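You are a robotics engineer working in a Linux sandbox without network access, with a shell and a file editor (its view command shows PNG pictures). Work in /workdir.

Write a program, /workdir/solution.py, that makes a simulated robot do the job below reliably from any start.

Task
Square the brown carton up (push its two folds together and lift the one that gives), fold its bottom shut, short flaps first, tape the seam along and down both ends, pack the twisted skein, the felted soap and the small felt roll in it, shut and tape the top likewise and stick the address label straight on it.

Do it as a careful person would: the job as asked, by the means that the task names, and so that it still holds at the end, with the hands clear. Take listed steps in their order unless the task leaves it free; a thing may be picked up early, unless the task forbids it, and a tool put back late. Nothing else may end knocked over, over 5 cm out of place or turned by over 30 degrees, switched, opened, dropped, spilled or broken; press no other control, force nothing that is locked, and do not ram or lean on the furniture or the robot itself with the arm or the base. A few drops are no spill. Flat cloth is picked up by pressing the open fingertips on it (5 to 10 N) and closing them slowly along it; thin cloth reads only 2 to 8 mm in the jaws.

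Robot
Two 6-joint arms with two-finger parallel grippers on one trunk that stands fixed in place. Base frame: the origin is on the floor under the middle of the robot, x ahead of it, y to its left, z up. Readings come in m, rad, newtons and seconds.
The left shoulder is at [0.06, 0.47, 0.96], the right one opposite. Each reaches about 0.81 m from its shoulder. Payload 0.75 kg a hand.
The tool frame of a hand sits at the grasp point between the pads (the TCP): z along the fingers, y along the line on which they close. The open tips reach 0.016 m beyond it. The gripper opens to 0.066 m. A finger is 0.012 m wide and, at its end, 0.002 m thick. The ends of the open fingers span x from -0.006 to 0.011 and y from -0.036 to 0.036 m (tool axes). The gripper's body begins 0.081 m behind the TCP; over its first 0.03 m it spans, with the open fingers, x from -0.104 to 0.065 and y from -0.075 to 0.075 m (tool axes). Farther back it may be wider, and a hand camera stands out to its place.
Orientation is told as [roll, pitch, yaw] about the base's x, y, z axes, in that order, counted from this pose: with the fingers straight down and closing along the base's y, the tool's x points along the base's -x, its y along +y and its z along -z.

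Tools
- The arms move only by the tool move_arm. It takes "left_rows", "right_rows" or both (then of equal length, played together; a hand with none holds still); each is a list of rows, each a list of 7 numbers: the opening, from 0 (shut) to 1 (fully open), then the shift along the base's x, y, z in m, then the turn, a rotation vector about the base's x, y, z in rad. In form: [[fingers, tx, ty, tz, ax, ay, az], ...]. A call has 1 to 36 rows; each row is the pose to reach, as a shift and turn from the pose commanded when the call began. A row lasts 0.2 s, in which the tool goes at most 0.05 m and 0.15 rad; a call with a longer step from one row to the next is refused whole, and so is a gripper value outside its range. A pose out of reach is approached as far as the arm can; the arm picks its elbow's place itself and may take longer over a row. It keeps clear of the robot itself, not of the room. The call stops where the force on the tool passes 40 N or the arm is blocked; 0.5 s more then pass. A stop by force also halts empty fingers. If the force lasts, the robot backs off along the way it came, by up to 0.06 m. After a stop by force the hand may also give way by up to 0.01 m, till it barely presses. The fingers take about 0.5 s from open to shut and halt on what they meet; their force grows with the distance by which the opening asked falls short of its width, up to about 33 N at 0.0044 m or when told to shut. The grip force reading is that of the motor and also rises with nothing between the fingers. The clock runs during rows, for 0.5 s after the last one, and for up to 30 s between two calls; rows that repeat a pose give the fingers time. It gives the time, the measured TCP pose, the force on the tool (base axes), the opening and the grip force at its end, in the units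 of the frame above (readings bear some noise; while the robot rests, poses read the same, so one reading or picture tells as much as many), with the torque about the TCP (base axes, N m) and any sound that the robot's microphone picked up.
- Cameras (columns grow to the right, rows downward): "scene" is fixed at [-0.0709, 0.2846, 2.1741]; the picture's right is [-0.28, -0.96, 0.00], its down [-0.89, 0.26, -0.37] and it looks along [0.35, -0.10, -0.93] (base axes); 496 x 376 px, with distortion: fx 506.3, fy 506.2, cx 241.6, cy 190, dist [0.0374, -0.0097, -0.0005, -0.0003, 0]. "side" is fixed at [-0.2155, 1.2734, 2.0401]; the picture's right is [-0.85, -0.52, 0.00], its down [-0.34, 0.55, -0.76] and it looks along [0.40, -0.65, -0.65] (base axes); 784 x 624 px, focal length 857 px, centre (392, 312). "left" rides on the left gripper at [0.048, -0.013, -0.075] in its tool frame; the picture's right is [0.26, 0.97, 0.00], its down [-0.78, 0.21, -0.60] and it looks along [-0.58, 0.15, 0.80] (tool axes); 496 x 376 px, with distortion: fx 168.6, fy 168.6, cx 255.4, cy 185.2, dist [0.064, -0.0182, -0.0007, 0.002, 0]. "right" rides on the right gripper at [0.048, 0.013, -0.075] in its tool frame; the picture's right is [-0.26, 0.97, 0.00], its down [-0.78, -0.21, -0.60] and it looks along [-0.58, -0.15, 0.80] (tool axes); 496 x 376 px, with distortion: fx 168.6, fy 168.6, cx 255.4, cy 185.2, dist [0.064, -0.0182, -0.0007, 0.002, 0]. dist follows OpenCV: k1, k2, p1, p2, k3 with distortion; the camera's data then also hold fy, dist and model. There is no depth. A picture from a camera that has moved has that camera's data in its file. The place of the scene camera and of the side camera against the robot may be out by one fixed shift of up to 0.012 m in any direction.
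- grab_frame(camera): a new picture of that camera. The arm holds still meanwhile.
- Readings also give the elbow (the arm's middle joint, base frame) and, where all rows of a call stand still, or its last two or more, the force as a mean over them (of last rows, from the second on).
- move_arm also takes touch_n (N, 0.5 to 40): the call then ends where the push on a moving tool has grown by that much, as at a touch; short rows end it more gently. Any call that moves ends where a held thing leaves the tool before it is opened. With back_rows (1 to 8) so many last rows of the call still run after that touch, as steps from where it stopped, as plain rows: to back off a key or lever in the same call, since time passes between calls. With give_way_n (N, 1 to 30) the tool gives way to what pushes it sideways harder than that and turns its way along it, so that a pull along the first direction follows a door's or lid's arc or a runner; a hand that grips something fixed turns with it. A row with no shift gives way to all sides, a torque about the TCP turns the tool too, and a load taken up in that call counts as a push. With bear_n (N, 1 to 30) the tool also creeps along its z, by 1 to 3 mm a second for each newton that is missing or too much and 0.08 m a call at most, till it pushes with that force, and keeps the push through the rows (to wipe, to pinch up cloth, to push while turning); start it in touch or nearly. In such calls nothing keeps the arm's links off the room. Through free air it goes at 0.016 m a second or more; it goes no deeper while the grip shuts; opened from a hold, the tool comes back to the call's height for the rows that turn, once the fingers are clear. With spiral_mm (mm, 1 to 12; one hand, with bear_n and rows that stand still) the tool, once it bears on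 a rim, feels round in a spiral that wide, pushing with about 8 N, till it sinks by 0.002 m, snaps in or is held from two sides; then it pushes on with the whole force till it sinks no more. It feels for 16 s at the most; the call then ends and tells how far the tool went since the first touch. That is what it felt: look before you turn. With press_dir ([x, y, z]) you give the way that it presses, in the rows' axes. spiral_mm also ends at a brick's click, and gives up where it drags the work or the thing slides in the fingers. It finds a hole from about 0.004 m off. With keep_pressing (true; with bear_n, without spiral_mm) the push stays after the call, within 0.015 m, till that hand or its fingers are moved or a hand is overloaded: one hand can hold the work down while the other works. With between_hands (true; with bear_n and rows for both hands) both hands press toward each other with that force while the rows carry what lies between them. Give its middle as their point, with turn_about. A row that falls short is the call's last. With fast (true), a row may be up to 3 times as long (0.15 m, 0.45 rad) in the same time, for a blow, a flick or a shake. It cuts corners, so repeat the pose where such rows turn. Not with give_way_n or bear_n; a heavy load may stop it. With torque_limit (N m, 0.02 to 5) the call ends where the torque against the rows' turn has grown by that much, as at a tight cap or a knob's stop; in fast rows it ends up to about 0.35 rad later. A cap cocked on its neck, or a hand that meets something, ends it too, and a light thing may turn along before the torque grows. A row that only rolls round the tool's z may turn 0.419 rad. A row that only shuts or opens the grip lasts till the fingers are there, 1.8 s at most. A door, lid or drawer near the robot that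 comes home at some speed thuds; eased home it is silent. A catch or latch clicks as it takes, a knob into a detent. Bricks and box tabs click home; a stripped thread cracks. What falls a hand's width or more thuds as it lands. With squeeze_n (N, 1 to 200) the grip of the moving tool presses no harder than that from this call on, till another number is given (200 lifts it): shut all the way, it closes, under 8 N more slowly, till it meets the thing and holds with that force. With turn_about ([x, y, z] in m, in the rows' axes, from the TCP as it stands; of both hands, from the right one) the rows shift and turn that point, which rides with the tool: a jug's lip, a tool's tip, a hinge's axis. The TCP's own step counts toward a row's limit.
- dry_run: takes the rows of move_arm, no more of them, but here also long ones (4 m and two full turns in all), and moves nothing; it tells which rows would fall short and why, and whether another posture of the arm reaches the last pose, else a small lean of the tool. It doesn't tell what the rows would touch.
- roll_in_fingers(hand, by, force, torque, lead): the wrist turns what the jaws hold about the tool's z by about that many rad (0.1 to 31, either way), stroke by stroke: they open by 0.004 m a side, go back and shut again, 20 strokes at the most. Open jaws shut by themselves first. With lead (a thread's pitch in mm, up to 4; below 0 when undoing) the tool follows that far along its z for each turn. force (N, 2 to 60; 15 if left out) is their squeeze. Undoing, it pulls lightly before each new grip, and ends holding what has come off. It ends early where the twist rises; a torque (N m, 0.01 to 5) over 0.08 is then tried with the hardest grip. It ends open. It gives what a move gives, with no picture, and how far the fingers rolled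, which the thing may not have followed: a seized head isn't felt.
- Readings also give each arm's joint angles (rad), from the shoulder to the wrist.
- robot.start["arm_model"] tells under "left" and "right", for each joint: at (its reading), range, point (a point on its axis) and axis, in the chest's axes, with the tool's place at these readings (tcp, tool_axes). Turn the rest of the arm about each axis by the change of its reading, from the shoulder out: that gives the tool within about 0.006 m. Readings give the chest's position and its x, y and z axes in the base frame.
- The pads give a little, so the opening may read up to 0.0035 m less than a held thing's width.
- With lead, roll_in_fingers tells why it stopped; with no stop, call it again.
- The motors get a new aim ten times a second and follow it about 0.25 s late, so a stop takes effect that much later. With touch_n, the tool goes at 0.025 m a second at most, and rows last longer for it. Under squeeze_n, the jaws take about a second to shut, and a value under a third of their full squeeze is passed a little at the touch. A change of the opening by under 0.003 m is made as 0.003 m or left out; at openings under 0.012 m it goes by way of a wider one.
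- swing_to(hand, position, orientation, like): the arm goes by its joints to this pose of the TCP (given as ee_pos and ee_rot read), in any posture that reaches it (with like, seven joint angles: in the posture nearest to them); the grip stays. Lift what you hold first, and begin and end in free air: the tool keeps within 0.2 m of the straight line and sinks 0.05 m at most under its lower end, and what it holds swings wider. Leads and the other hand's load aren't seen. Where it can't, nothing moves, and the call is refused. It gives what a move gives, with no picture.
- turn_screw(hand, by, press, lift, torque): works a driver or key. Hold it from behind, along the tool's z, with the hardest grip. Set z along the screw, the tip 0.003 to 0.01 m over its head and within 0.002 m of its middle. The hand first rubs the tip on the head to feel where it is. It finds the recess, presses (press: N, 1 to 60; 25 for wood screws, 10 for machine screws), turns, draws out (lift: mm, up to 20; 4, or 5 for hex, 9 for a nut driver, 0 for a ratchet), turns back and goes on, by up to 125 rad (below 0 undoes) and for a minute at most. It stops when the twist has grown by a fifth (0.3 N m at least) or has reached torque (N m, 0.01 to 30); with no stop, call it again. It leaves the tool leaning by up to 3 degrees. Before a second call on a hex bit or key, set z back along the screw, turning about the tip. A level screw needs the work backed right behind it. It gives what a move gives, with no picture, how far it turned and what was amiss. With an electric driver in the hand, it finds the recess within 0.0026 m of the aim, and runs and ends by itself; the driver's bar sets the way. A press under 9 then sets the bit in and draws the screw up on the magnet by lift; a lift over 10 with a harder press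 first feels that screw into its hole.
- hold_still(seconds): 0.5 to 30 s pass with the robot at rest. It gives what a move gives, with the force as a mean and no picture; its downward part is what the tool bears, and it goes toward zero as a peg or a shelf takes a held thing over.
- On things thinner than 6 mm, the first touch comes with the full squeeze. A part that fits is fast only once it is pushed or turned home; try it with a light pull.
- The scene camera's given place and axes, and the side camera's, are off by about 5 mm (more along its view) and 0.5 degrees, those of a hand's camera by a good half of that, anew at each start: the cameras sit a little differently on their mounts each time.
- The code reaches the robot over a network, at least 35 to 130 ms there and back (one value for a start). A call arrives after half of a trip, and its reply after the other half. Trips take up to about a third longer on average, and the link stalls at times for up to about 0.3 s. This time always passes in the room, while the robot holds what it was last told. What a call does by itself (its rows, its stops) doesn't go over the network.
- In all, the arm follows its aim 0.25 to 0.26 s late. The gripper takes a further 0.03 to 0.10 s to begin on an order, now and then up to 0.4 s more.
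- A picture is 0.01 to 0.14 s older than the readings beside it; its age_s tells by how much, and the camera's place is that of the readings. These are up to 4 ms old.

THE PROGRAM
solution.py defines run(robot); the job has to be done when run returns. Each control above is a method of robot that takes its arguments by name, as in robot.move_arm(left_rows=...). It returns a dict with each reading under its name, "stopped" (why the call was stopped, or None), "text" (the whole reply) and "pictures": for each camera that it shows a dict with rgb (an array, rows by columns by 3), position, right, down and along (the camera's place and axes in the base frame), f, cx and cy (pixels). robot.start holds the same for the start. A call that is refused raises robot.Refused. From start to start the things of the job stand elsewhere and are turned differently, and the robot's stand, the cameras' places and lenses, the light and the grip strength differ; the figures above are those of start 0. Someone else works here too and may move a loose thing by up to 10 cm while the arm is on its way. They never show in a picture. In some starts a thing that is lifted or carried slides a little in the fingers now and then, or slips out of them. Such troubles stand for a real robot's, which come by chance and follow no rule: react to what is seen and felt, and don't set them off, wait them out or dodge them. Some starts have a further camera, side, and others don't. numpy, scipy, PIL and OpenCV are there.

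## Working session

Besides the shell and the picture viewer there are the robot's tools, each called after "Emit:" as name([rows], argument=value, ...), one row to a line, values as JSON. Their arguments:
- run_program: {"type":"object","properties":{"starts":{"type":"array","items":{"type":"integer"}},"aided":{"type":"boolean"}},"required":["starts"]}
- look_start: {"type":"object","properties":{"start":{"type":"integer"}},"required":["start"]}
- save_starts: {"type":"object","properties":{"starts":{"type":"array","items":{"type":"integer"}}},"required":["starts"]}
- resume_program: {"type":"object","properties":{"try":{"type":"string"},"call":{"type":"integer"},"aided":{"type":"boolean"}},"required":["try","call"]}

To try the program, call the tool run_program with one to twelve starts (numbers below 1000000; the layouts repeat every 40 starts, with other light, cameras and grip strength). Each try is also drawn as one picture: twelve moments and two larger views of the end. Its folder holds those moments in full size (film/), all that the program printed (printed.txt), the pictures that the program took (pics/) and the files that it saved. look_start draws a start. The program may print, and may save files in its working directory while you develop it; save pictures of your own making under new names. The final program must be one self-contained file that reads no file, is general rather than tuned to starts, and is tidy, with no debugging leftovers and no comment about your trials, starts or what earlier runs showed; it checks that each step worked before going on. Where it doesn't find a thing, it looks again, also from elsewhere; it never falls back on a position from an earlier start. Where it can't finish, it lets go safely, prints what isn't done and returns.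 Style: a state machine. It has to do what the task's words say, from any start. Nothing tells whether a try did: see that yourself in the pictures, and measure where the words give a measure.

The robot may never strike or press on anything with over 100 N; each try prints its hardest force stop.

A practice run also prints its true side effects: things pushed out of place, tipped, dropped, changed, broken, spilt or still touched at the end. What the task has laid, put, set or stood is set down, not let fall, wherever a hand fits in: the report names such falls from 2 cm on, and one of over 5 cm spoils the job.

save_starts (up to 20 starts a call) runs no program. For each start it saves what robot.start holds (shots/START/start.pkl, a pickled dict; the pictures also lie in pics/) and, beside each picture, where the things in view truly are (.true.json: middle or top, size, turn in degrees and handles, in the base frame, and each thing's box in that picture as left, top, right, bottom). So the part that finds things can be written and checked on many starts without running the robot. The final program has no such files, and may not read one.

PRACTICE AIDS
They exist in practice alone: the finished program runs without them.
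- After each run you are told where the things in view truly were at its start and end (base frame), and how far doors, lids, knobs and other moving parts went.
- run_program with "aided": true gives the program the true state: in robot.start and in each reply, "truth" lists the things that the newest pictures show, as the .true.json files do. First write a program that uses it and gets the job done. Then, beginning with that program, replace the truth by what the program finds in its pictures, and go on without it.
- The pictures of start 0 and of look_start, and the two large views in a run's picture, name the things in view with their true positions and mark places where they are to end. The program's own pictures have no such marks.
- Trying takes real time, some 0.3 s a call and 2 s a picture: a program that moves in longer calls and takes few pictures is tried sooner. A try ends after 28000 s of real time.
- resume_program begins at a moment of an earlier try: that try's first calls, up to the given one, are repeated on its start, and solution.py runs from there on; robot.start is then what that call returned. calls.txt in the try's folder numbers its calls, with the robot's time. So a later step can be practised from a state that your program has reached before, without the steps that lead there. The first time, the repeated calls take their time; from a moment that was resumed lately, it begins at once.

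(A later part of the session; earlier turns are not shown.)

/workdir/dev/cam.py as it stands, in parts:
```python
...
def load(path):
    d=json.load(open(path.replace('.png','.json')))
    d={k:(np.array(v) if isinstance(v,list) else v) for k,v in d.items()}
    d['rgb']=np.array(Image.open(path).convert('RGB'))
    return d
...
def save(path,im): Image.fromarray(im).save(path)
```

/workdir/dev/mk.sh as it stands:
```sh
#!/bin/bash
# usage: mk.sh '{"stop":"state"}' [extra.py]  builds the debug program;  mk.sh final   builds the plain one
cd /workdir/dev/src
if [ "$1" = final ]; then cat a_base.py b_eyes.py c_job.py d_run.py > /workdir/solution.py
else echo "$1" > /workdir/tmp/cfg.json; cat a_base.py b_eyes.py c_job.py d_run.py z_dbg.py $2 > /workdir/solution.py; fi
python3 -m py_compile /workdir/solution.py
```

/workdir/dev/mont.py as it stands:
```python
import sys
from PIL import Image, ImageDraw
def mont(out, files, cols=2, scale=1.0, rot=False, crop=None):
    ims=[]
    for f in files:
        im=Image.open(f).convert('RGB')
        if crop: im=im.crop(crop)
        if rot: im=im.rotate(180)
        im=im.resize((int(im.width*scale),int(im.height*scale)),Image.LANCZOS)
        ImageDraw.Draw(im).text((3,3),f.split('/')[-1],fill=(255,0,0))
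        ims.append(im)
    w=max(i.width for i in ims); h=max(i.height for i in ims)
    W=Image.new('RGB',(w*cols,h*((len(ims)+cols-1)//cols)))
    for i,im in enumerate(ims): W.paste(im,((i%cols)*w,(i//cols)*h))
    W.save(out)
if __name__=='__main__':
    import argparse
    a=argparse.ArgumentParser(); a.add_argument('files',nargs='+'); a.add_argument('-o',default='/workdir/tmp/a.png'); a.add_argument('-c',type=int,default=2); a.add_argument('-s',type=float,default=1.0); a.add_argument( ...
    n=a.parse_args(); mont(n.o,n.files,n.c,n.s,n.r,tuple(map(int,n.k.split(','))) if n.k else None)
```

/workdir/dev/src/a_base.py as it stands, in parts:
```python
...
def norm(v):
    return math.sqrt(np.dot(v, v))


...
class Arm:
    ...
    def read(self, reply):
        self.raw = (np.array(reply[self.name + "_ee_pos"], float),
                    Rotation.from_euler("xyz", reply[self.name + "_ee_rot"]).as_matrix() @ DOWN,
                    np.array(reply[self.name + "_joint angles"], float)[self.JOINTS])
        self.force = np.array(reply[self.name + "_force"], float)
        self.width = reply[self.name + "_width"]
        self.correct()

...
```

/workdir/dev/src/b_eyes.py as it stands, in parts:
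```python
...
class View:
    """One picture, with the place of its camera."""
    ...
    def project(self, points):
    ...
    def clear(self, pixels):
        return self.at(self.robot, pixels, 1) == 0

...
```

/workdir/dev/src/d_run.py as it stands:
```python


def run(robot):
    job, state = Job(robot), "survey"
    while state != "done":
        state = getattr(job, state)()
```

```bash
cd /workdir; grep -n "heard\|fit " runs/094_start2/log.txt | cut -c1-170 | tail -8; ls runs/094_start2/pics/*.png | tail -24 | tr '\n' ' '; cd runs/094_start2/pics; F=$(ls *_right.png | tail -2); python3 /workdir/dev/mont.py -s 1.3 -c 2 $F ../film/1[01]*
```

```text
76:  fit 89 bottom up 0.363 0.032 -79 sh1 q0.90 -1,4,-0@94/94 -0,4,-0@-0/-2 -1,4,-0@3/0 -1,4,-0@0/0 1s
87:  fit 100 bottom up 0.367 0.010 -28 sh-1 q0.83 0,1,-0@94/94 -0,3,-0@-2/-1 1,2,-0@-4/0 2,1,-0@1/1 1s
94:  fit 109 bottom up 0.374 0.009 -32 sh-1 q0.80 -2,2,-0@95/94 -2,5,-0@0/-1 -1,6,-0@103/104 -1,3,-0@0/0 1s
105:  fit 119 bottom up 0.369 0.001 -30 sh-2 q0.73 -1,-0,-0@90/94 -0,2,-0@92/90 1,4,-0@90/90 -0,2,-0@91/90 1s
148:   heard  rip, snap
161:   heard  rip, snap
174:   heard  rip, snap
187:   heard  rip, snap
runs/094_start2/pics/148_right.png runs/094_start2/pics/151_right.png runs/094_start2/pics/153_right.png runs/094_start2/pics/155_right.png runs/094_start2/pics/158_right.png runs/094_start2/pics/161_right.png runs/094_start2/pics/163_right.png runs/094_start2/pics/165_right.png runs/094_start2/pics/168_right.png runs/094_start2/pics/171_right.png runs/094_start2/pics/173_right.png runs/094_start2/pics/175_right.png runs/094_start2/pics/178_right.png runs/094_start2/pics/181_right.png runs/094_start2/pics/183_right.png runs/094_start2/pics/185_right.png runs/094_start2/pics/188_right.png runs/094_start2/pics/191_right.png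 runs/094_start2/pics/193_right.png runs/094_start2/pics/195_right.png runs/094_start2/pics/198_right.png runs/094_start2/pics/200_right.png runs/094_start2/pics/203_right.png runs/094_start2/pics/205_right.png 
```

View /workdir/tmp/a.png

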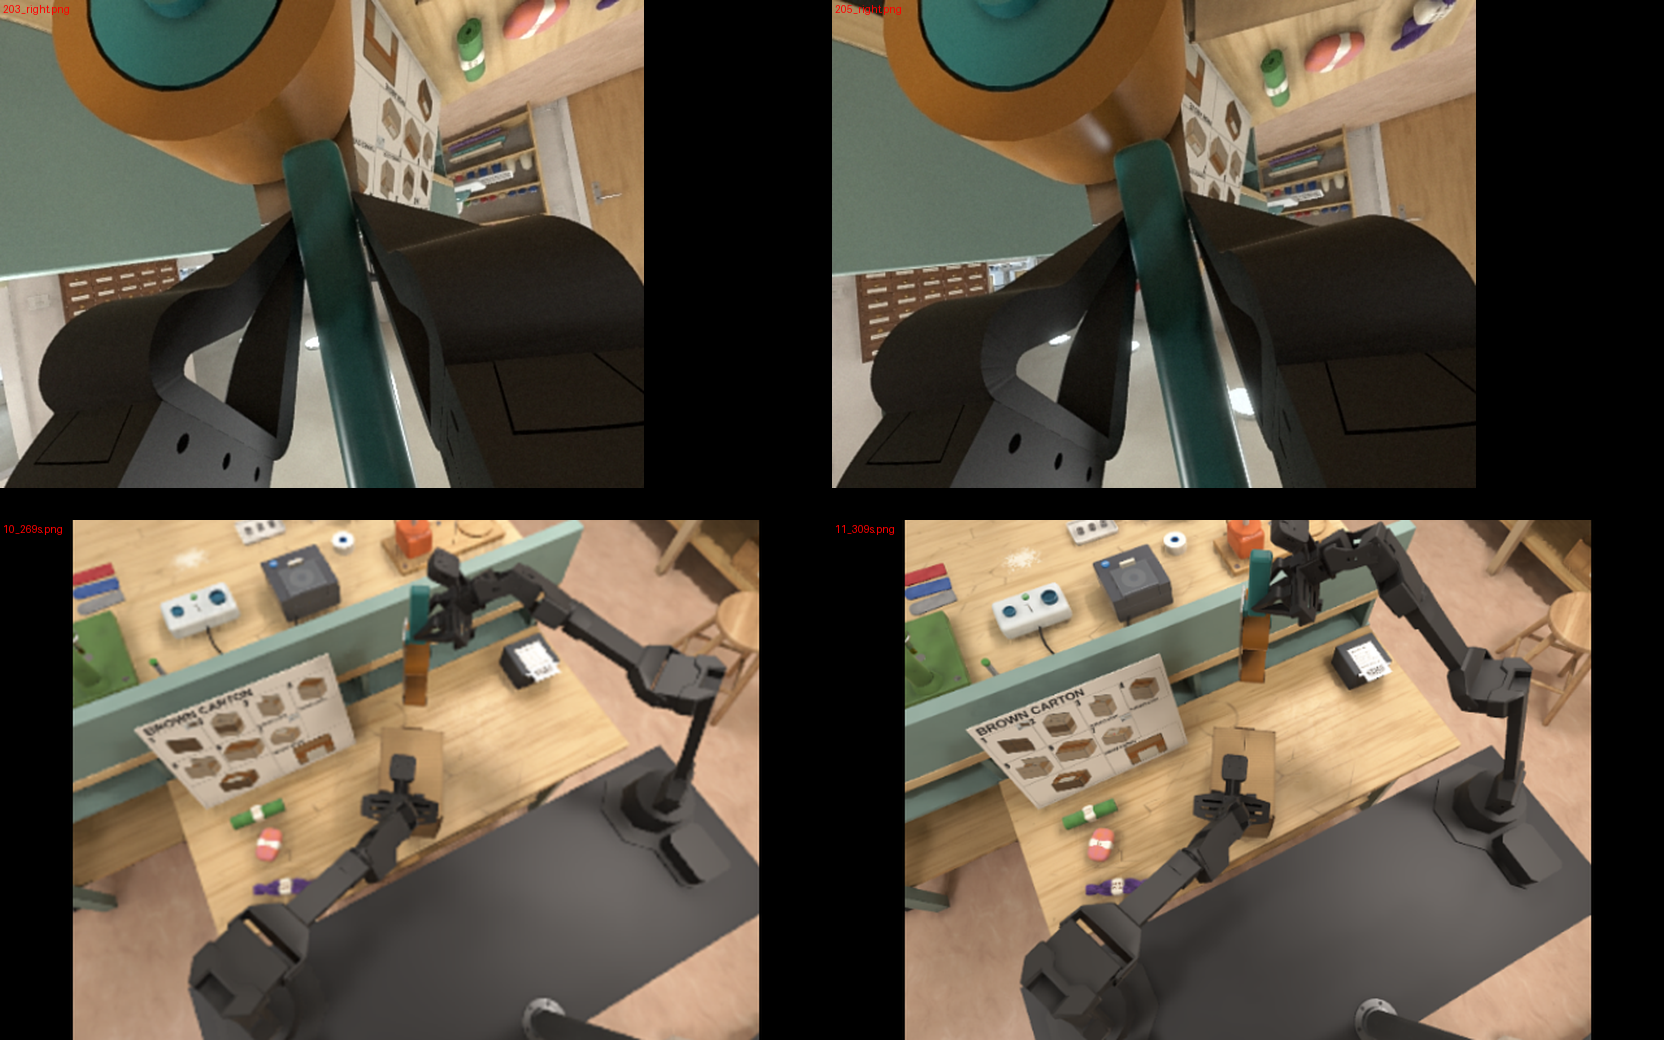

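```bash
cd /workdir; cat > dev/src/x1.py <<'E'

UP_THE_WALL = UP_THE_WALL[:2] + [[(0.119, z, np.interp(z, [-0.06, -0.03, -0.01], [-93, -95, -100]), -7)] for z in np.arange(-0.05, -0.005, 0.01)]
E
dev/mk.sh '{"max":1,"stop":"put_gun","cams":["scene"],"peek":["roll_tape"],"every":3}' x1.py; cd runs/094_start2/pics; ls *_right.png | sed -n 14,24p | tr '\n' ' '
```

```text
078_right.png 090_right.png 105_right.png 117_right.png 127_right.png 139_right.png 142_right.png 148_right.png 151_right.png 153_right.png 155_right.png 
```

Emit:
resume_program(try="094_start2", call=126, aided=true)

```text
start 2: the program ran to its end; ended at 242 s after 24 calls; force stops 0; side effects: order back bottom is still touched; order front bottom is still touched; order gun is still touched; picture: runs/095_start2/film.png
truly, at the start (base frame, m): brown carton middle [0.379, 0.138, 0.742], turned -82.0 degrees; twisted skein middle [0.294, 0.369, 0.758], turned -112.0 degrees; brown carton inside top [0.335, 0.132, 0.813], turned -82.0 degrees; felted soap middle [0.41, 0.369, 0.756], turned 144.0 degrees; small felt roll middle [0.496, 0.365, 0.759], turned -94.0 degrees; address label middle [0.541, -0.487, 0.815], turned -92.0 degrees; brown carton back bottom flap middle [0.312, -0.013, 0.751], turned to 0.0 degrees (shut 90.0, open 0.0); brown carton back wall middle [0.398, -0.001, 0.751], turned to 178.0 degrees (shut 90.0, open 0.0); leaflet middle [0.634, 0.27, 0.887], turned -90.0 degrees; brown carton left wall middle [0.374, 0.172, 0.748], turned to 2.0 degrees (shut 90.0, open 0.0); brown carton left top flap middle [0.456, 0.184, 0.748], turned to 0.0 degrees (shut 90.0, open 0.0); brown carton front bottom flap middle [0.293, 0.126, 0.742], turned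 to 0.0 degrees (shut 90.0, open 0.0); brown carton left bottom flap middle [0.292, 0.161, 0.748], turned to 0.0 degrees (shut 90.0, open 0.0); brown carton back top flap middle [0.483, 0.011, 0.751], turned to 0.0 degrees (shut 90.0, open 0.0); brown carton front top flap middle [0.464, 0.149, 0.742], turned to 0.0 degrees (shut 90.0, open 0.0); teal tape gun middle [0.481, -0.309, 0.769], turned -6.0 degrees
truly, at the end (base frame, m): brown carton middle [0.331, -0.062, 0.861], turned -29.0 degrees; twisted skein middle [0.294, 0.369, 0.758], turned -112.0 degrees; felted soap middle [0.41, 0.369, 0.756], turned 144.0 degrees; small felt roll middle [0.496, 0.365, 0.759], turned -94.0 degrees; address label middle [0.541, -0.487, 0.815], turned -92.0 degrees; brown carton left bottom flap middle [0.306, 0.032, 0.908], turned to 90.0 degrees (shut 90.0, open 0.0); brown carton left wall middle [0.276, 0.051, 0.861], turned to 87.2 degrees (shut 90.0, open 0.0); teal tape gun middle [0.533, -0.1, 1.184], turned -30.0 degrees; brown carton back bottom flap middle [0.39, 0.029, 0.912], turned to 90.3 degrees (shut 90.0, open 0.0); brown carton front bottom flap middle [0.349, -0.031, 0.912], turned to 90.3 degrees (shut 90.0, open 0.0); brown carton back wall middle [0.407, 0.06, 0.861], turned to 92.8 degrees (shut 90.0, open 0.0); brown carton right bottom flap middle [0.432, -0.034, 0.906], turned to 93.5 degrees (shut 90.0, open 0.0); brown carton left top flap middle [0.276, 0.051, 0.779], turned to -0.0 degrees (shut 90.0, open 0.0); brown carton back top flap middle [0.407, 0.061, 0.775], turned to -0.9 degrees (shut 90.0, open 0.0); brown carton front top flap middle [0.332, -0.061, 0.775], turned to 2.7 degrees (shut 90.0, open 0.0); brown carton right wall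 middle [0.462, -0.053, 0.861], turned to 87.2 degrees (shut 90.0, open 0.0)
truly, parts that move: brown carton back bottom flap turns from 90 (shut) to 0 (open) degrees: 0 at the start, -1.5 to 90.3 on the way, 90.3 at the end; brown carton back wall turns from 90 (shut) to 0 (open) degrees: 178 at the start, 45 to 178 on the way, 92.8 at the end; brown carton left wall turns from 90 (shut) to 0 (open) degrees: 2 at the start, 2 to 135 on the way, 87.2 at the end; brown carton left top flap turns from 90 (shut) to 0 (open) degrees: 0 at the start, 0 to 0 on the way, -0 at the end; brown carton front bottom flap turns from 90 (shut) to 0 (open) degrees: 0 at the start, -1.5 to 90.7 on the way, 90.3 at the end; brown carton left bottom flap turns from 90 (shut) to 0 (open) degrees: 0 at the start, -3.3 to 104.1 on the way, 90 at the end; brown carton back top flap turns from 90 (shut) to 0 (open) degrees: 0 at the start, -1.1 to 2.3 on the way, -0.9 at the end; brown carton front top flap turns from 90 (shut) to 0 (open) degrees: 0 at the start, -2.7 to 10.1 on the way, 2.7 at the end
resumed 094_start2/state126.key tape 0.001
 rips0tape@126 tape@143 -> tape
```

```bash
cd /workdir; grep -v held runs/095_start2/log.txt | head -30 | cut -c1-190 | sed 's/.*ROLLER/      ROLLER/'; cd runs/094_start2/pics; F=$(ls *_right.png | sed -n 18,19p); python3 /workdir/dev/mont.py -r -s 1.5 -c 2 $F
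```

```text
== tape 126
  choose right [] [ 0.6  0.4  1.   0.4  1.  -0.6] 0.29
 [128 226s travel:495] r [ 0.533 -0.08   1.146] e[0 1 2] r0 F[-10  -5 -10] w0.0217
 [130 230s roll_tape:1457] r [ 0.53  -0.079  1.038] e[ 2  0 -2] r1 F[ 3  1 -1] w0.0217
      ROLLER [160.  -3. -61.] psi -92 err [-6.  4.  4.] boxerr [3. 0.] -1
 [132 233s roll_tape:1457] r [ 0.49  -0.053  1.03 ] e[-9  9 -6] r3 F[13  5 -4] w0.0217
      ROLLER [124.  -2. -69.] psi -96 err [-7.  5.  3.] boxerr [3. 0.] -1
 [134 234s roll_tape:1457] r [ 0.488 -0.051  1.038] e[-9  9 -8] r4 F[ 6 -1 -8] w0.0217
      ROLLER [123.  -2. -63.] psi -96 err [-5.  4.  4.] boxerr [3. 0.] -1
 [136 235s roll_tape:1457] r [ 0.486 -0.052  1.049] e[-8  8 -7] r4 F[  5  -1 -10] w0.0217
      ROLLER [122.  -3. -51.] psi -96 err [-4.  2.  3.] boxerr [3. 0.] -1
 [138 236s roll_tape:1457] r [ 0.485 -0.05   1.058] e[-9  8 -8] r4 F[ 5 -1 -9] w0.0217
      ROLLER [124.  -3. -41.] psi -97 err [-5.  3.  3.] boxerr [3. 0.] -1
 [140 238s roll_tape:1457] r [ 0.478 -0.044  1.07 ] e[-8 10 -7] r4 F[ 6  0 -8] w0.0217
      ROLLER [124.  -0. -31.] psi -100 err [-4.  4.  3.] boxerr [3. 0.] -1
 [142 239s roll_tape:1457] r [ 0.471 -0.043  1.079] e[-8  7 -8] r4 F[  4  -1 -10] w0.0217
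      ROLLER [125.  -5. -20.] psi -102 err [-4.  6.  2.] boxerr [3. 0.] -1
 [143 242s tape:1489] r [ 0.517 -0.075  1.225] e[ 1 -1 -1] r0 F[-2  0 -3] w0.0217
  REACH tape:1489 right short 0.005 to [ 0.509 -0.085  1.236] q [ 0.61  0.51  0.43  0.28  1.35 -0.4 ]
   heard  rip, snap
== tape 143
```

View /workdir/tmp/a.png

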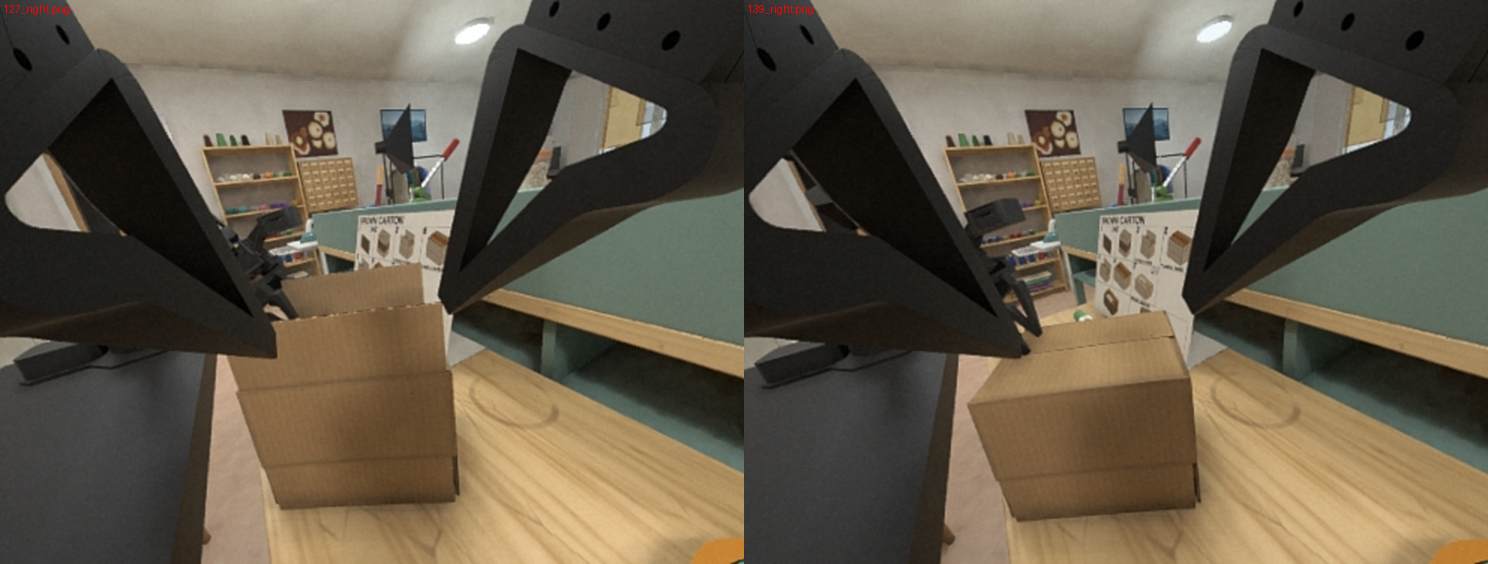

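```bash
cd /workdir; awk '/== take_gun/{c++} c==1' runs/094_start5/log.txt | cut -c1-170 | head -8; grep "fit 129" runs/094_start5/log.txt; grep -A9 "== make_room 31" runs/094_start5/log.txt | cut -c1-170; echo; grep "fit \|==" runs/094_start4/log.txt | tail -16 | cut -c1-170;  grep "fit " runs/094_start6/log.txt | tail -7 | cut -c1-170; python3 dev/mont.py -s 1 runs/094_start5/film/11* runs/094_start4/film/1[01]* runs/094_start4/film/09*
```

```text
== take_gun 129
  choose right [25.0] [ 0.7  0.4  1.5 -0.3  0.8 -2.4] 1.43
 [130 236s travel:495] r [ 0.495 -0.152  0.886] e[1 0 1] r0 F[-5 -5 -1] w0.0661
  spot gun [ 0.537 -0.125 10.849] 0.85 err [-2.  2.] -0
 [133 238s take_gun:1417] r [ 0.506 -0.138  0.831] e[ 8 12 36] r5 F[-10  -9  29] w0.0661
  STOP 134 in row 3 (right hand): the force on the tool passed its limit at 42 N (the reading
 [134 239s take_gun:1418] r [ 0.509 -0.133  0.83 ] e[0 0 0] r0 F[-1 -1  3] w0.0661
  ^ raised in take_gun:1418
  fit 129 bottom up 0.366 0.009 -29 sh-1 q0.81 1,1,-0@90/93 -0,2,-0@92/90 1,1,-0@90/90 2,0,-0@92/90 1s
== make_room 31
  choose left [0.07, -36.98, 0.0] [ 0.6  0.6  1.5  0.   1.1 -0. ] 0.05
  choose right [0.17, 53.183, 12.0] [ 0.9  1.2  0.4 -0.   1.3  0. ] 8.15
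  choose left [0.07, -36.98, 0.0] [ 0.6  0.6  1.5  0.   1.1 -0. ] 0.05
 [32 56s travel:495] l [0.444 0.182 0.808] e[0 1 1] r0 F[-7  4  1] w0.0661
  flat [  0.423   0.247 -71.969] 0.76 ([0.422, 0.247, 0.742], -72.0)
  flat [  0.425   0.244 -71.936] 0.78 ([0.422, 0.247, 0.742], -72.0)
 [36 61s make_room:1165] l [0.382 0.085 0.747] e[-3 -4  0] r0 F[-4  8 10] w0.0661
 [37 62s make_room:1166] l [0.378 0.083 0.822] e[-3 -2 -5] r1 F[ 0  0 -4] w0.0661
== inspect_lying 37

== stand_up 64
  fit 75 bottom up 0.360 0.059 -68 sh-9 q0.91 3,2,-0@1/-0 4,1,-0@0/-1 4,2,-0@0/0 3,2,-0@0/0 1s
== fold_far 75
  fit 84 bottom up 0.357 0.058 -69 sh-10 q0.84 1,1,-0@-0/-0 3,-1,-0@2/-1 3,3,-0@3/0 1,5,-0@2/-0 1s
  fit 97 bottom up 0.357 0.073 -67 sh1 q0.89 2,1,-0@53/51 3,2,-0@1/-1 4,3,-0@1/0 3,2,-0@0/-0 1s
== fold_far 97
  fit 108 bottom up 0.359 0.056 -80 sh-5 q0.84 1,3,-0@54/51 2,1,-0@2/-1 3,3,-0@3/0 2,5,-0@-0/-0 1s
  fit 121 bottom up 0.363 0.064 -78 sh2 q0.89 1,3,-0@95/94 2,3,-0@-0/-2 2,2,-0@-0/0 2,2,-0@0/-0 1s
== fold_near 121
  fit 132 bottom up 0.368 0.071 -27 sh-1 q0.82 5,0,-1@98/94 3,1,-0@-2/-1 4,0,-1@-1/0 5,-0,-1@0/0 1s
  fit 141 bottom up 0.405 0.052 -37 sh-4 q0.82 4,2,-0@112/94 3,0,-0@-1/-1 1,0,-0@2/2 2,2,-0@3/1 1s
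== fold_right 141
== fold_left 144
  fit 151 bottom up 0.438 0.078 -45 sh-3 q0.32 -35,18,-0@90/94 -23,21,-0@82/-1 -22,32,-0@90/1 -33,30,-0@96/1 1s
  fit 155 bottom up 0.470 0.054 -40 sh-5 q0.52 4,1,-0@92/94 7,-0,-0@61/-1 3,1,-0@91/1 2,4,-0@86/1 1s
  fit 159 bottom up 0.470 0.054 -40 sh-3 q0.58 3,1,-0@94/94 5,1,-0@70/-1 3,1,-0@88/1 3,2,-0@63/1 1s
  fit 86 bottom up 0.397 0.031 -79 sh-17 q0.81 -1,11,-2@-7/-0 -1,7,-2@3/-1 -2,11,-1@12/0 -1,14,-0@-3/0 1s
  fit 99 bottom up 0.402 0.039 -79 sh1 q0.79 -3,-0,-0@45/13 -2,3,-0@2/-1 -0,-0,-0@5/0 -1,-3,-0@-1/0 1s
  fit 108 bottom up 0.402 0.039 -80 sh1 q0.79 -3,0,-0@15/13 -2,3,-0@4/-1 -0,1,-0@4/0 -1,-1,-0@-1/-0 1s
  fit 121 bottom up 0.407 0.042 -78 sh1 q0.81 -3,-0,-0@92/92 -2,3,-0@1/-1 -1,1,-0@6/0 -2,-2,-0@0/0 1s
  fit 132 bottom up 0.418 0.008 -28 sh-0 q0.80 -2,-5,-1@83/92 -1,-3,-1@-1/-1 -0,-2,-2@0/0 0,-5,-2@5/0 1s
  fit 141 bottom up 0.427 0.005 -31 sh-0 q0.75 -4,-2,-0@91/92 -4,0,-0@-1/-1 -2,1,-0@9/102 -2,-1,-0@2/0 1s
  fit 151 bottom up 0.421 -0.004 -30 sh-1 q0.78 -2,-2,-0@88/92 -3,-1,-0@69/67 -1,-1,-0@89/89 -1,-3,-0@64/62 1s
```

View /workdir/tmp/a.png

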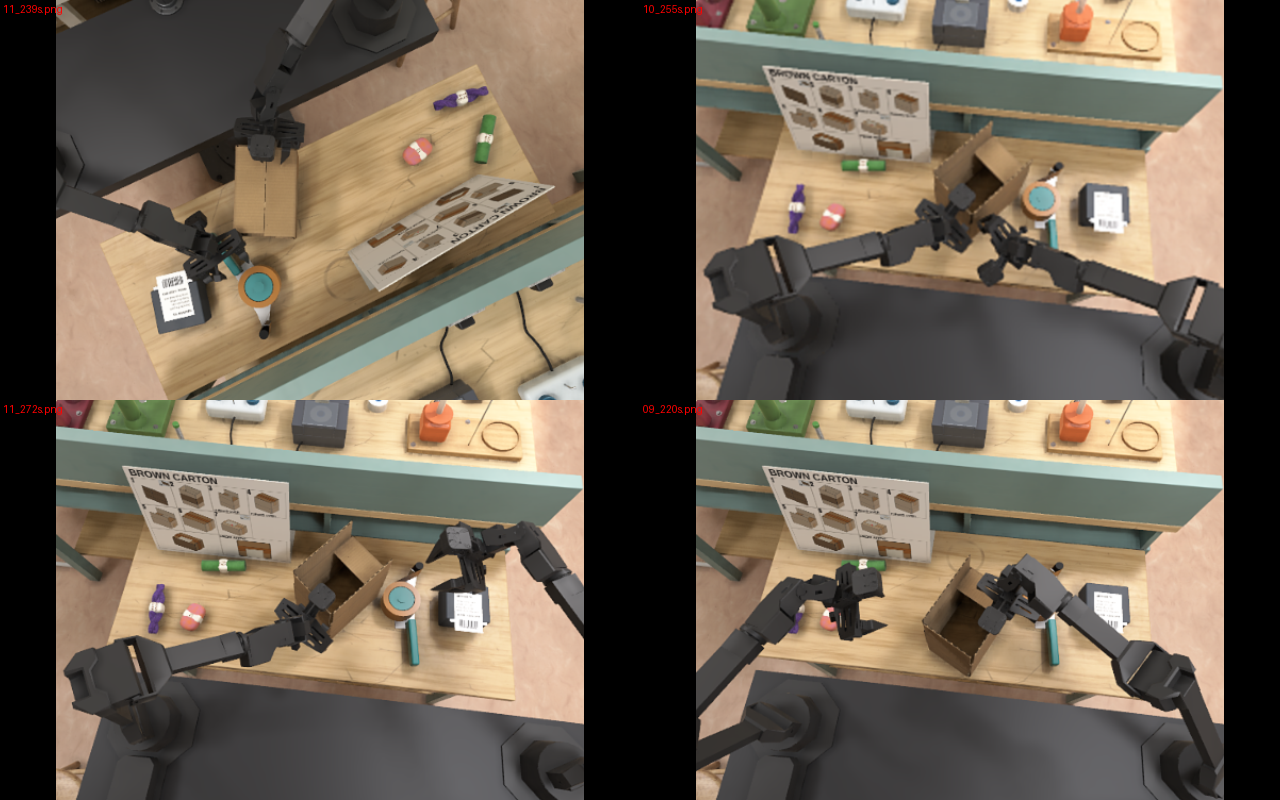

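```bash
cd /workdir; awk '/== fold_near/{c++} c==1' runs/094_start6/log.txt | cut -c1-190 | head -32 | grep -v choose; echo; awk '/== fold_near/{c++} c==1' runs/094_start4/log.txt | cut -c1-190 | grep "fold_near:\|hold:"; ls runs/094_start6/pics/*_right.png | tail -8 | tr '\n' ' '
```

```text
== fold_near 121
 [122 209s travel:495] r [ 0.344 -0.     1.024] e[ 1  0 -2] r0 F[ -7 -10  -5] w0.0658
 [123 211s pinch:1250] r [0.342 0.003 0.939] e[ 0  0 -7] r1 F[6 8 1] w0.0658
 [124 213s jaws:379] r [0.341 0.003 0.938] e[ 0  0 -8] r1 F[5 9 1] w0.0022
 [125 214s hold:1315] r [0.341 0.003 0.938] e[ 0  0 -8] r1 F[ 7 10  5] w0.0022
 [126 216s set_down:1277] r [ 0.39  -0.052  0.95 ] e[ 0  0 -5] r1 F[1 2 2] w0.0022
 [127 218s set_down:1278] r [ 0.406 -0.06   0.943] e[ 0  0 -4] r1 F[-9 -9 -3] w0.0022
 [128 218s hold:1319] r [ 0.406 -0.06   0.941] e[ 1  0 -5] r1 F[-6 -6 -1] w0.0022
 [129 220s travel:495] l [0.37  0.2   1.032] e[3 1 3] r1 F[-4  4 -2] w0.0655
  fit 132 bottom up 0.418 0.008 -28 sh-0 q0.80 -2,-5,-1@83/92 -1,-3,-1@-1/-1 -0,-2,-2@0/0 0,-5,-2@5/0 1s
 [133 225s travel:495] l [0.316 0.151 1.   ] e[2 0 2] r1 F[ 3 -6  1] w0.0655
 [134 226s fold_near:1360] l [0.331 0.141 0.959] e[ 0 -1  1] r0 F[ 1 -1  3] w0.0655
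 [135 231s fold_near:1361] l [0.4   0.087 0.905] e[4 1 4] r1 F[-2  4  6] w0.0293 r [ 0.413 -0.066  0.939] e[ 7 -5 -8] r2 F[7 5 3] w0.0024
 [136 233s jaws:379] r [ 0.406 -0.061  0.94 ] e[ 1 -1 -6] r1 F[-4 -4 -2] w0.0655
 [137 234s let_go:1265] r [ 0.408 -0.063  1.004] e[-1  2  0] r0 F[-7 -7 -2] w0.0655
  REACH let_go:1265 right short 0.003 to [ 0.411 -0.066  1.02 ] q [ 0.79  0.81  0.43  0.18  1.95 -1.82]
 [138 239s travel:495] r [ 0.368 -0.177  1.028] e[ 0  0 -1] r0 F[5 4 2] w0.0655
  fit 141 bottom up 0.427 0.005 -31 sh-0 q0.75 -4,-2,-0@91/92 -4,0,-0@-1/-1 -2,1,-0@9/102 -2,-1,-0@2/0 1s
== fold_right 141
 [142 244s travel:495] r [ 0.308 -0.102  0.967] e[ 0  0 -1] r0 F[1 1 3] w0.0655
 [143 244s fold_right:1382] r [ 0.319 -0.086  0.947] e[ 1 -1 -2] r0 F[-3 -4 -1] w0.0655
 [144 248s fold_right:1383] r [ 0.357 -0.02   0.889] e[-2 -2 -7] r1 F[ 2  2 10] w0.066 l [0.396 0.084 0.904] e[ 1 -2  3] r1 F[0 1 5] w0.0291
== fold_left 144
 [145 249s fold_left:1398] l [0.398 0.092 0.949] e[ 0  1 -2] r0 F[ 2 -2 -3] w0.066
 [146 253s fold_left:1399] l [0.384 0.049 0.922] e[9 7 8] r2 F[ 0  1 27] w0.042
 [147 255s fold_left:1400] r [ 0.326 -0.07   0.971] e[0 1 2] r0 F[ 4  5 -2] w0.0655
 [148 259s travel:495] r [ 0.378 -0.178  1.032] e[0 1 2] r0 F[ 3  2 -2] w0.0655
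  fit 151 bottom up 0.421 -0.004 -30 sh-1 q0.78 -2,-2,-0@88/92 -3,-1,-0@69/67 -1,-1,-0@89/89 -1,-3,-0@64/62 1s
== take_gun 151

 [125 215s hold:1315] r [0.296 0.027 0.939] e[-1  0 -7] r1 F[-1  0  4] w0.0024
 [128 219s hold:1319] r [ 0.35 -0.    0.94] e[ 1  0 -6] r1 F[ -9 -13  -4] w0.0024
 [134 226s fold_near:1360] l [0.279 0.203 0.956] e[ 1 -1 -1] r0 F[0 0 2] w0.066
 [135 232s fold_near:1361] l [0.34  0.153 0.895] e[-3  4 -6] r2 F[-5  8  0] w0.0286 r [ 0.373 -0.014  0.939] e[ 24 -14  -7] r5 F[ 4 -2  3] w0.0034
runs/094_start6/pics/141_right.png runs/094_start6/pics/153_right.png runs/094_start6/pics/163_right.png runs/094_start6/pics/174_right.png runs/094_start6/pics/177_right.png runs/094_start6/pics/183_right.png runs/094_start6/pics/185_right.png runs/094_start6/pics/188_right.png 
```

```bash
cd /workdir/runs/094_start6/pics; python3 /workdir/dev/mont.py -r -s 2.6 -c 2 -k 170,20,410,230 163_right.png 174_right.png;  python3 /workdir/dev/mont.py -o /workdir/tmp/b.png -r -s 1.26 -c 2 162_left.png 173_left.png; python3 /workdir/dev/mont.py -c 1 /workdir/tmp/a.png /workdir/tmp/b.png
```

```text
(no output)
```

View /workdir/tmp/a.png

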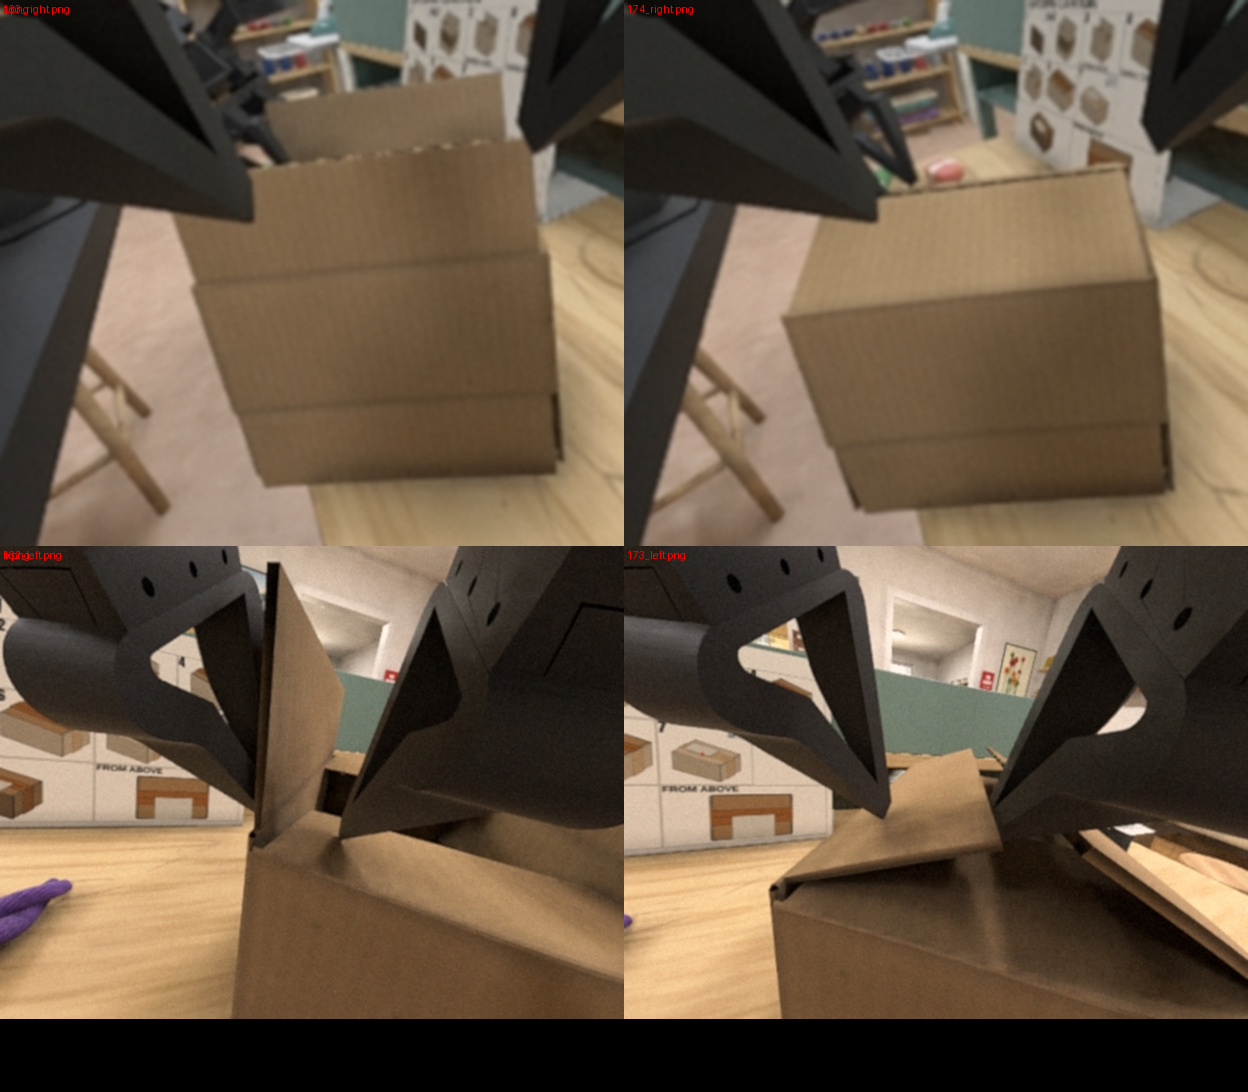

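```bash
cd /workdir; cat dev/off.py | head -20; python3 - <<'E'
import glob, json, numpy as np
# pictures of the left camera nearest to the leaflet
best=[]
L={0:(0.709,0.42),1:(0.684,0.32),2:(0.634,0.27),3:(0.584,0.32),4:(0.634,0.42),5:(0.638,0.352)}
for s,(x,y) in L.items():
    for f in glob.glob(f'runs/*_start{s}/pics/*_left.json'):
        j=json.load(open(f)); d=np.array([x,y-0.08,0.82])-j['position']
        if np.dot(d,j['along'])/np.linalg.norm(d)>0.85: best.append((round(np.linalg.norm(d),3),f))
print(sorted(best)[:12])
E
```

```text
import sys, pickle, time, glob
sys.path.insert(0, '/workdir/dev')
exec(open('/workdir/dev/src/a_base.py').read()); exec(open('/workdir/dev/src/b_eyes.py').read())
import lay
from PIL import Image
np.set_printoptions(precision=1, suppress=True, linewidth=200)
class Fake:
    def __init__(self, start): self.start = start
def survey(s):
    start, log = pickle.load(open(f'/workdir/runs/060_start{s}/survey.pkl', 'rb'))
    h = Hands(Fake(start)); e = Eyes(h); views = []
    for cam, r in log:
        a = {'left': h.L, 'right': h.R}.get(cam)
        if a:
            a.read(start); p0, R0, _ = a.raw; c0 = start['pictures'][cam]; c = r['pictures'][cam]
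            A = lambda c: np.column_stack([c[k] for k in ("right", "down", "along")])
            R = Rotation.from_matrix(A(c) @ A(c0).T @ R0).as_matrix(); p = c['position'] - R @ R0.T @ (c0['position'] - p0)
            a.raw = p, R, max(a.postures(p, R)[0], key=lambda q: q[4])
        views.append(View(r['pictures'][cam], cam, {'left': h.L, 'right': h.R}.get(cam)))
    truth = {t['name']: t for _, r in log for t in r['truth']}
[(np.float64(0.369), 'runs/094_start3/pics/126_left.json'), (np.float64(0.392), 'runs/094_start3/pics/020_left.json'), (np.float64(0.401), 'runs/094_start3/pics/000_left.json'), (np.float64(0.409), 'runs/094_start2/pics/126_left.json'), (np.float64(0.421), 'runs/094_start4/pics/027_left.json'), (np.float64(0.426), 'runs/094_start4/pics/000_left.json'), (np.float64(0.433), 'runs/094_start2/pics/020_left.json'), (np.float64(0.443), 'runs/094_start3/pics/017_left.json'), (np.float64(0.446), 'runs/094_start5/pics/020_left.json'), (np.float64(0.447), 'runs/094_start4/pics/006_left.json'), (np.float64(0.455), 'runs/094_start3/pics/006_left.json'), (np.float64(0.462), 'runs/094_start4/pics/020_left.json')]
```

```bash
cd /workdir; python3 - <<'E'
import glob, json, numpy as np, cv2
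exec(open('dev/off.py').read())
# rectify the leaflet from many pictures of start 3 and keep the sharpest (closest) ones
ims=[]
u=np.linspace(0.53,0.11,1050); v=np.linspace(0.15,-0.15,750)
for f in glob.glob('runs/094_start3/pics/*_left.json'):
    j=json.load(open(f)); j['rgb']=np.array(Image.open(f[:-4]+'png').convert('RGB')); V=View(j,'left')
    P=np.stack([0.584+v[:,None]*0.2+0*u, u+0*v[:,None], 0.887+v[:,None]*0.98+0*u],-1)
    px=V.project(P).astype(np.float32); c=V.clear(px)[450:,500:].mean()
    if c>0.75: ims.append((np.linalg.norm(px[600,1000]-px[600,600]),cv2.remap(V.rgb,px[...,0],px[...,1],cv2.INTER_CUBIC)))
ims.sort(key=lambda x:-x[0]); print([round(i[0]) for i in ims])
Image.fromarray(ims[0][1]).save('tmp/a.png')
E
```

```text
[173, 155, 152, 151, 149, 111, 103, 99, 99, 68, 63, 52, 46]
```

View /workdir/tmp/a.png

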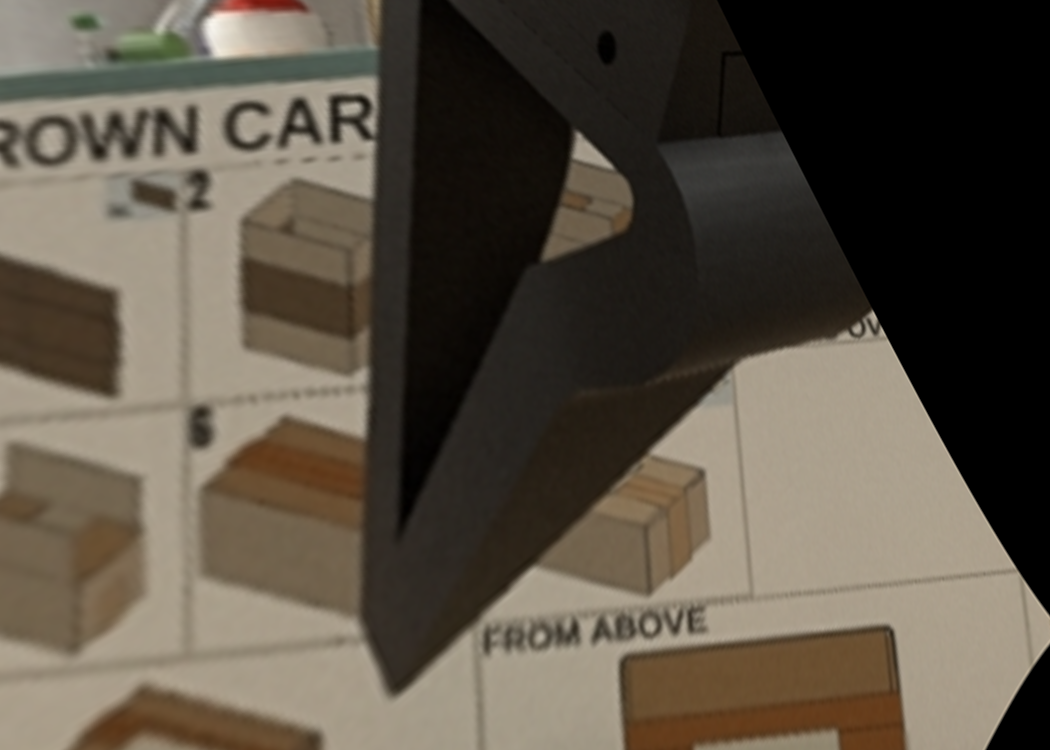

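```bash
cd /workdir/runs/094_start6/pics; python3 /workdir/dev/mont.py -r -s 5 -c 1 -k 325,95,496,215 173_left.png
```

```text
(no output)
```

View /workdir/tmp/a.png

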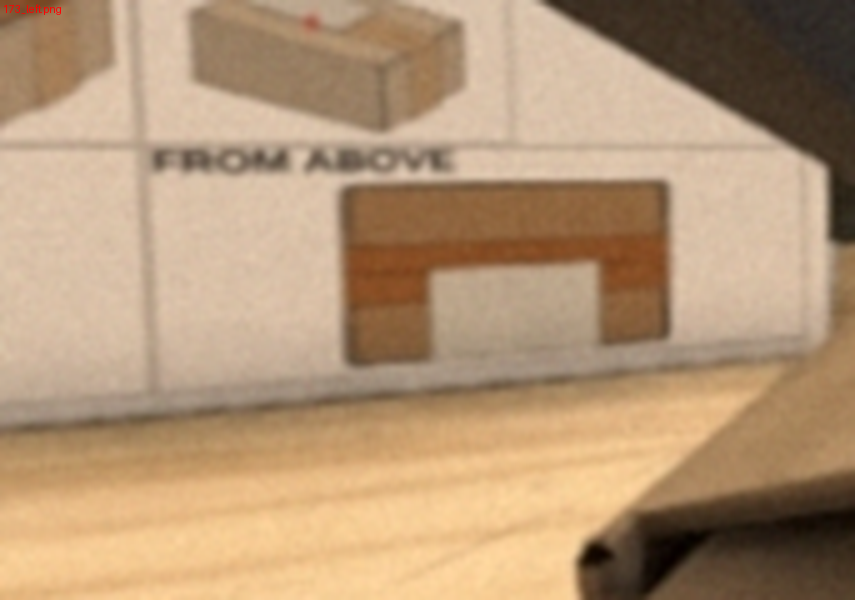

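```bash
cd /workdir; awk '/== take_gun/{c++} c==2' runs/094_start3/log.txt | cut -c1-170 | head -14; grep -h "flip" runs/094_start*/log.txt; grep "fit \|==\|choose" runs/094_start3/log.txt | sed -n '/== put_gun/,/== take_gun/p' | cut -c1-150
```

```text
== take_gun 328
  choose right [35.0] [ 0.6 -0.   2.3  2.7 -0.3  0.5] 1.14
 [330 652s travel:495] r [ 0.411 -0.264  0.885] e[ 0  0 -1] r0 F[0 1 3] w0.0658
  spot gun [ 0.439 -0.236 23.459] 0.87 err [-10.  -2.] 0
 [333 654s take_gun:1417] r [ 0.409 -0.269  0.795] e[-1 -1 -1] r1 F[1 0 2] w0.0658
 [334 656s take_gun:1418] r [ 0.409 -0.268  0.757] e[0 0 1] r0 F[-3 -2  4] w0.0658
 [335 658s jaws:379] r [ 0.411 -0.267  0.757] e[2 1 1] r1 F[0 0 3] w0.0216
 [336 660s take_gun:1424] r [ 0.408 -0.27   0.883] e[-1 -1 -2] r1 F[ 2  0 -9] w0.0216
== tape 336
  held 36 roller [0.153 0.036 0.115] q0.79
  choose right [] [ 0.6  0.4  1.2  0.6  0.8 -0.8] 0.59
 [338 661s travel:492] r [ 0.408 -0.27   0.883] e[-1 -1 -2] r1 F[ 2  0 -9] w0.0216
           ~~~~~~~~~~~~^^
 [143 flip left] None
 [170 flip right] None
 [182 flip left] None
 [283 flip right] None
 [318 flip right] None
== put_gun 158
  choose right [] [ 0.6 -0.   2.3 -0.4  0.3 -2.6] 1.08
  fit 167 bottom up 0.361 0.010 -28 sh-2 q0.79 -3,1,-0@90/93 -2,1,-0@80/90 -3,2,-0@90/90 -3,2,-0@80/90 1s
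== tip_over 167
  choose left [30.0, 7.0] [ 0.3  0.6  1.8 -1.7 -1.6  0.2] 0.13
  choose right [30.0, 7.0] [ 1.2  0.3  2.6  0.2 -1.2 -0.6] 0.48
  fit 180 on end 0.357 0.053 -0 sh-0 q0.80 -6,5,1@3/0 -5,1,0@3/1 -6,-4,0@-0/0 -5,1,1@0/0 1s
== set_upright 180
  choose left [0.015, -20.0, 0.0, 10.0] [ 1.8  0.5  2.  -1.2  1.4  2.6] 1.27
  fit 193 upright 0.356 0.043 10 sh2 q0.85 -4,1,-0@1/0 -3,1,-0@0/1 -3,0,-0@-2/0 -4,0,-0@1/0 1s
== spread 193
  choose left [15.0, 180.0] [ 0.9  0.1  1.9 -0.1  0.8 -1.9] 0.05
  choose right [5.0, 180.0] [ 0.9  0.4  1.4 -2.9 -1.1  0.6] 0.18
  fit 202 upright 0.347 0.043 10 sh2 q0.89 -2,2,-0@2/0 -3,1,-0@-39/-37 -2,-1,-0@-2/0 -3,0,-0@-39/-37 1s
== pack 202
  choose left [180.0, 4.0] [ 0.7 -0.1  2.4  0.1  0.9 -1.6] 0.05
== pack 220
  choose left [0.0, 4.0] [ 0.3  0.   2.2  0.1  0.9 -1.3] 0.05
== pack 239
  choose left [180.0, 4.0] [ 0.4  0.4  1.7 -0.   1.1  2.7] 0.14
== pack 259
== gather 261
  choose left [15.0, 180.0] [ 0.8 -0.1  2.1 -0.   0.7 -2.1] 0.06
  choose right [15.0, 180.0] [ 0.8  0.2  1.8 -2.9 -0.7  0.6] 0.13
  fit 270 upright 0.346 0.047 9 sh2 q0.87 -3,1,-0@1/0 -2,1,-0@-5/-4 -3,0,-0@-3/0 -4,1,-0@-9/-8 1s
== fold_far 270
  choose left [0.055, -42.0, 180.0, 0.055, -42.0, 180.0] [ 1.4  0.9  0.6 -0.7  1.7  1.4] 1.93
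  fit 281 upright 0.357 0.014 -80 sh3 q0.84 -2,1,-2@2/0 -4,2,-1@-4/-4 -4,0,-0@12/-0 -3,-0,-1@-1/-1 1s
  choose right [6.0] [ 0.8  0.2  1.6 -0.1  1.2  0.6] 0.43
  fit 296 upright 0.374 0.016 -84 sh2 q0.91 -3,1,-0@103/102 -2,1,-0@-3/-4 -3,2,-0@-0/1 -2,1,-0@-9/-8 1s
== fold_near 296
  choose right [-0.025, 20.0, 0.0, -0.025, 20.0, 0.0] [ 1.1  0.3  1.6  0.1  0.9 -0.7] 0.06
  fit 307 upright 0.389 0.016 -30 sh3 q0.86 -3,-0,-0@102/102 -1,1,-0@-6/-4 -1,3,-0@-2/1 -2,0,-0@-1/-0 1s
  fit 316 upright 0.387 0.014 -29 sh2 q0.80 -4,-1,-0@106/102 -3,-1,-0@-7/-5 -4,-0,-0@103/103 -5,-1,-0@-8/-8 1s
== fold_right 316
  choose right [0.0, 55.0, -90.0] [ 1.   0.1  2.5 -0.1 -0.3 -1.5] 0.45
== fold_left 321
  fit 328 upright 0.389 0.017 -29 sh0 q0.86 -3,-1,-0@90/102 -0,-1,-0@94/90 -3,-0,-0@90/93 -6,1,-0@90/91 1s
== take_gun 328
```

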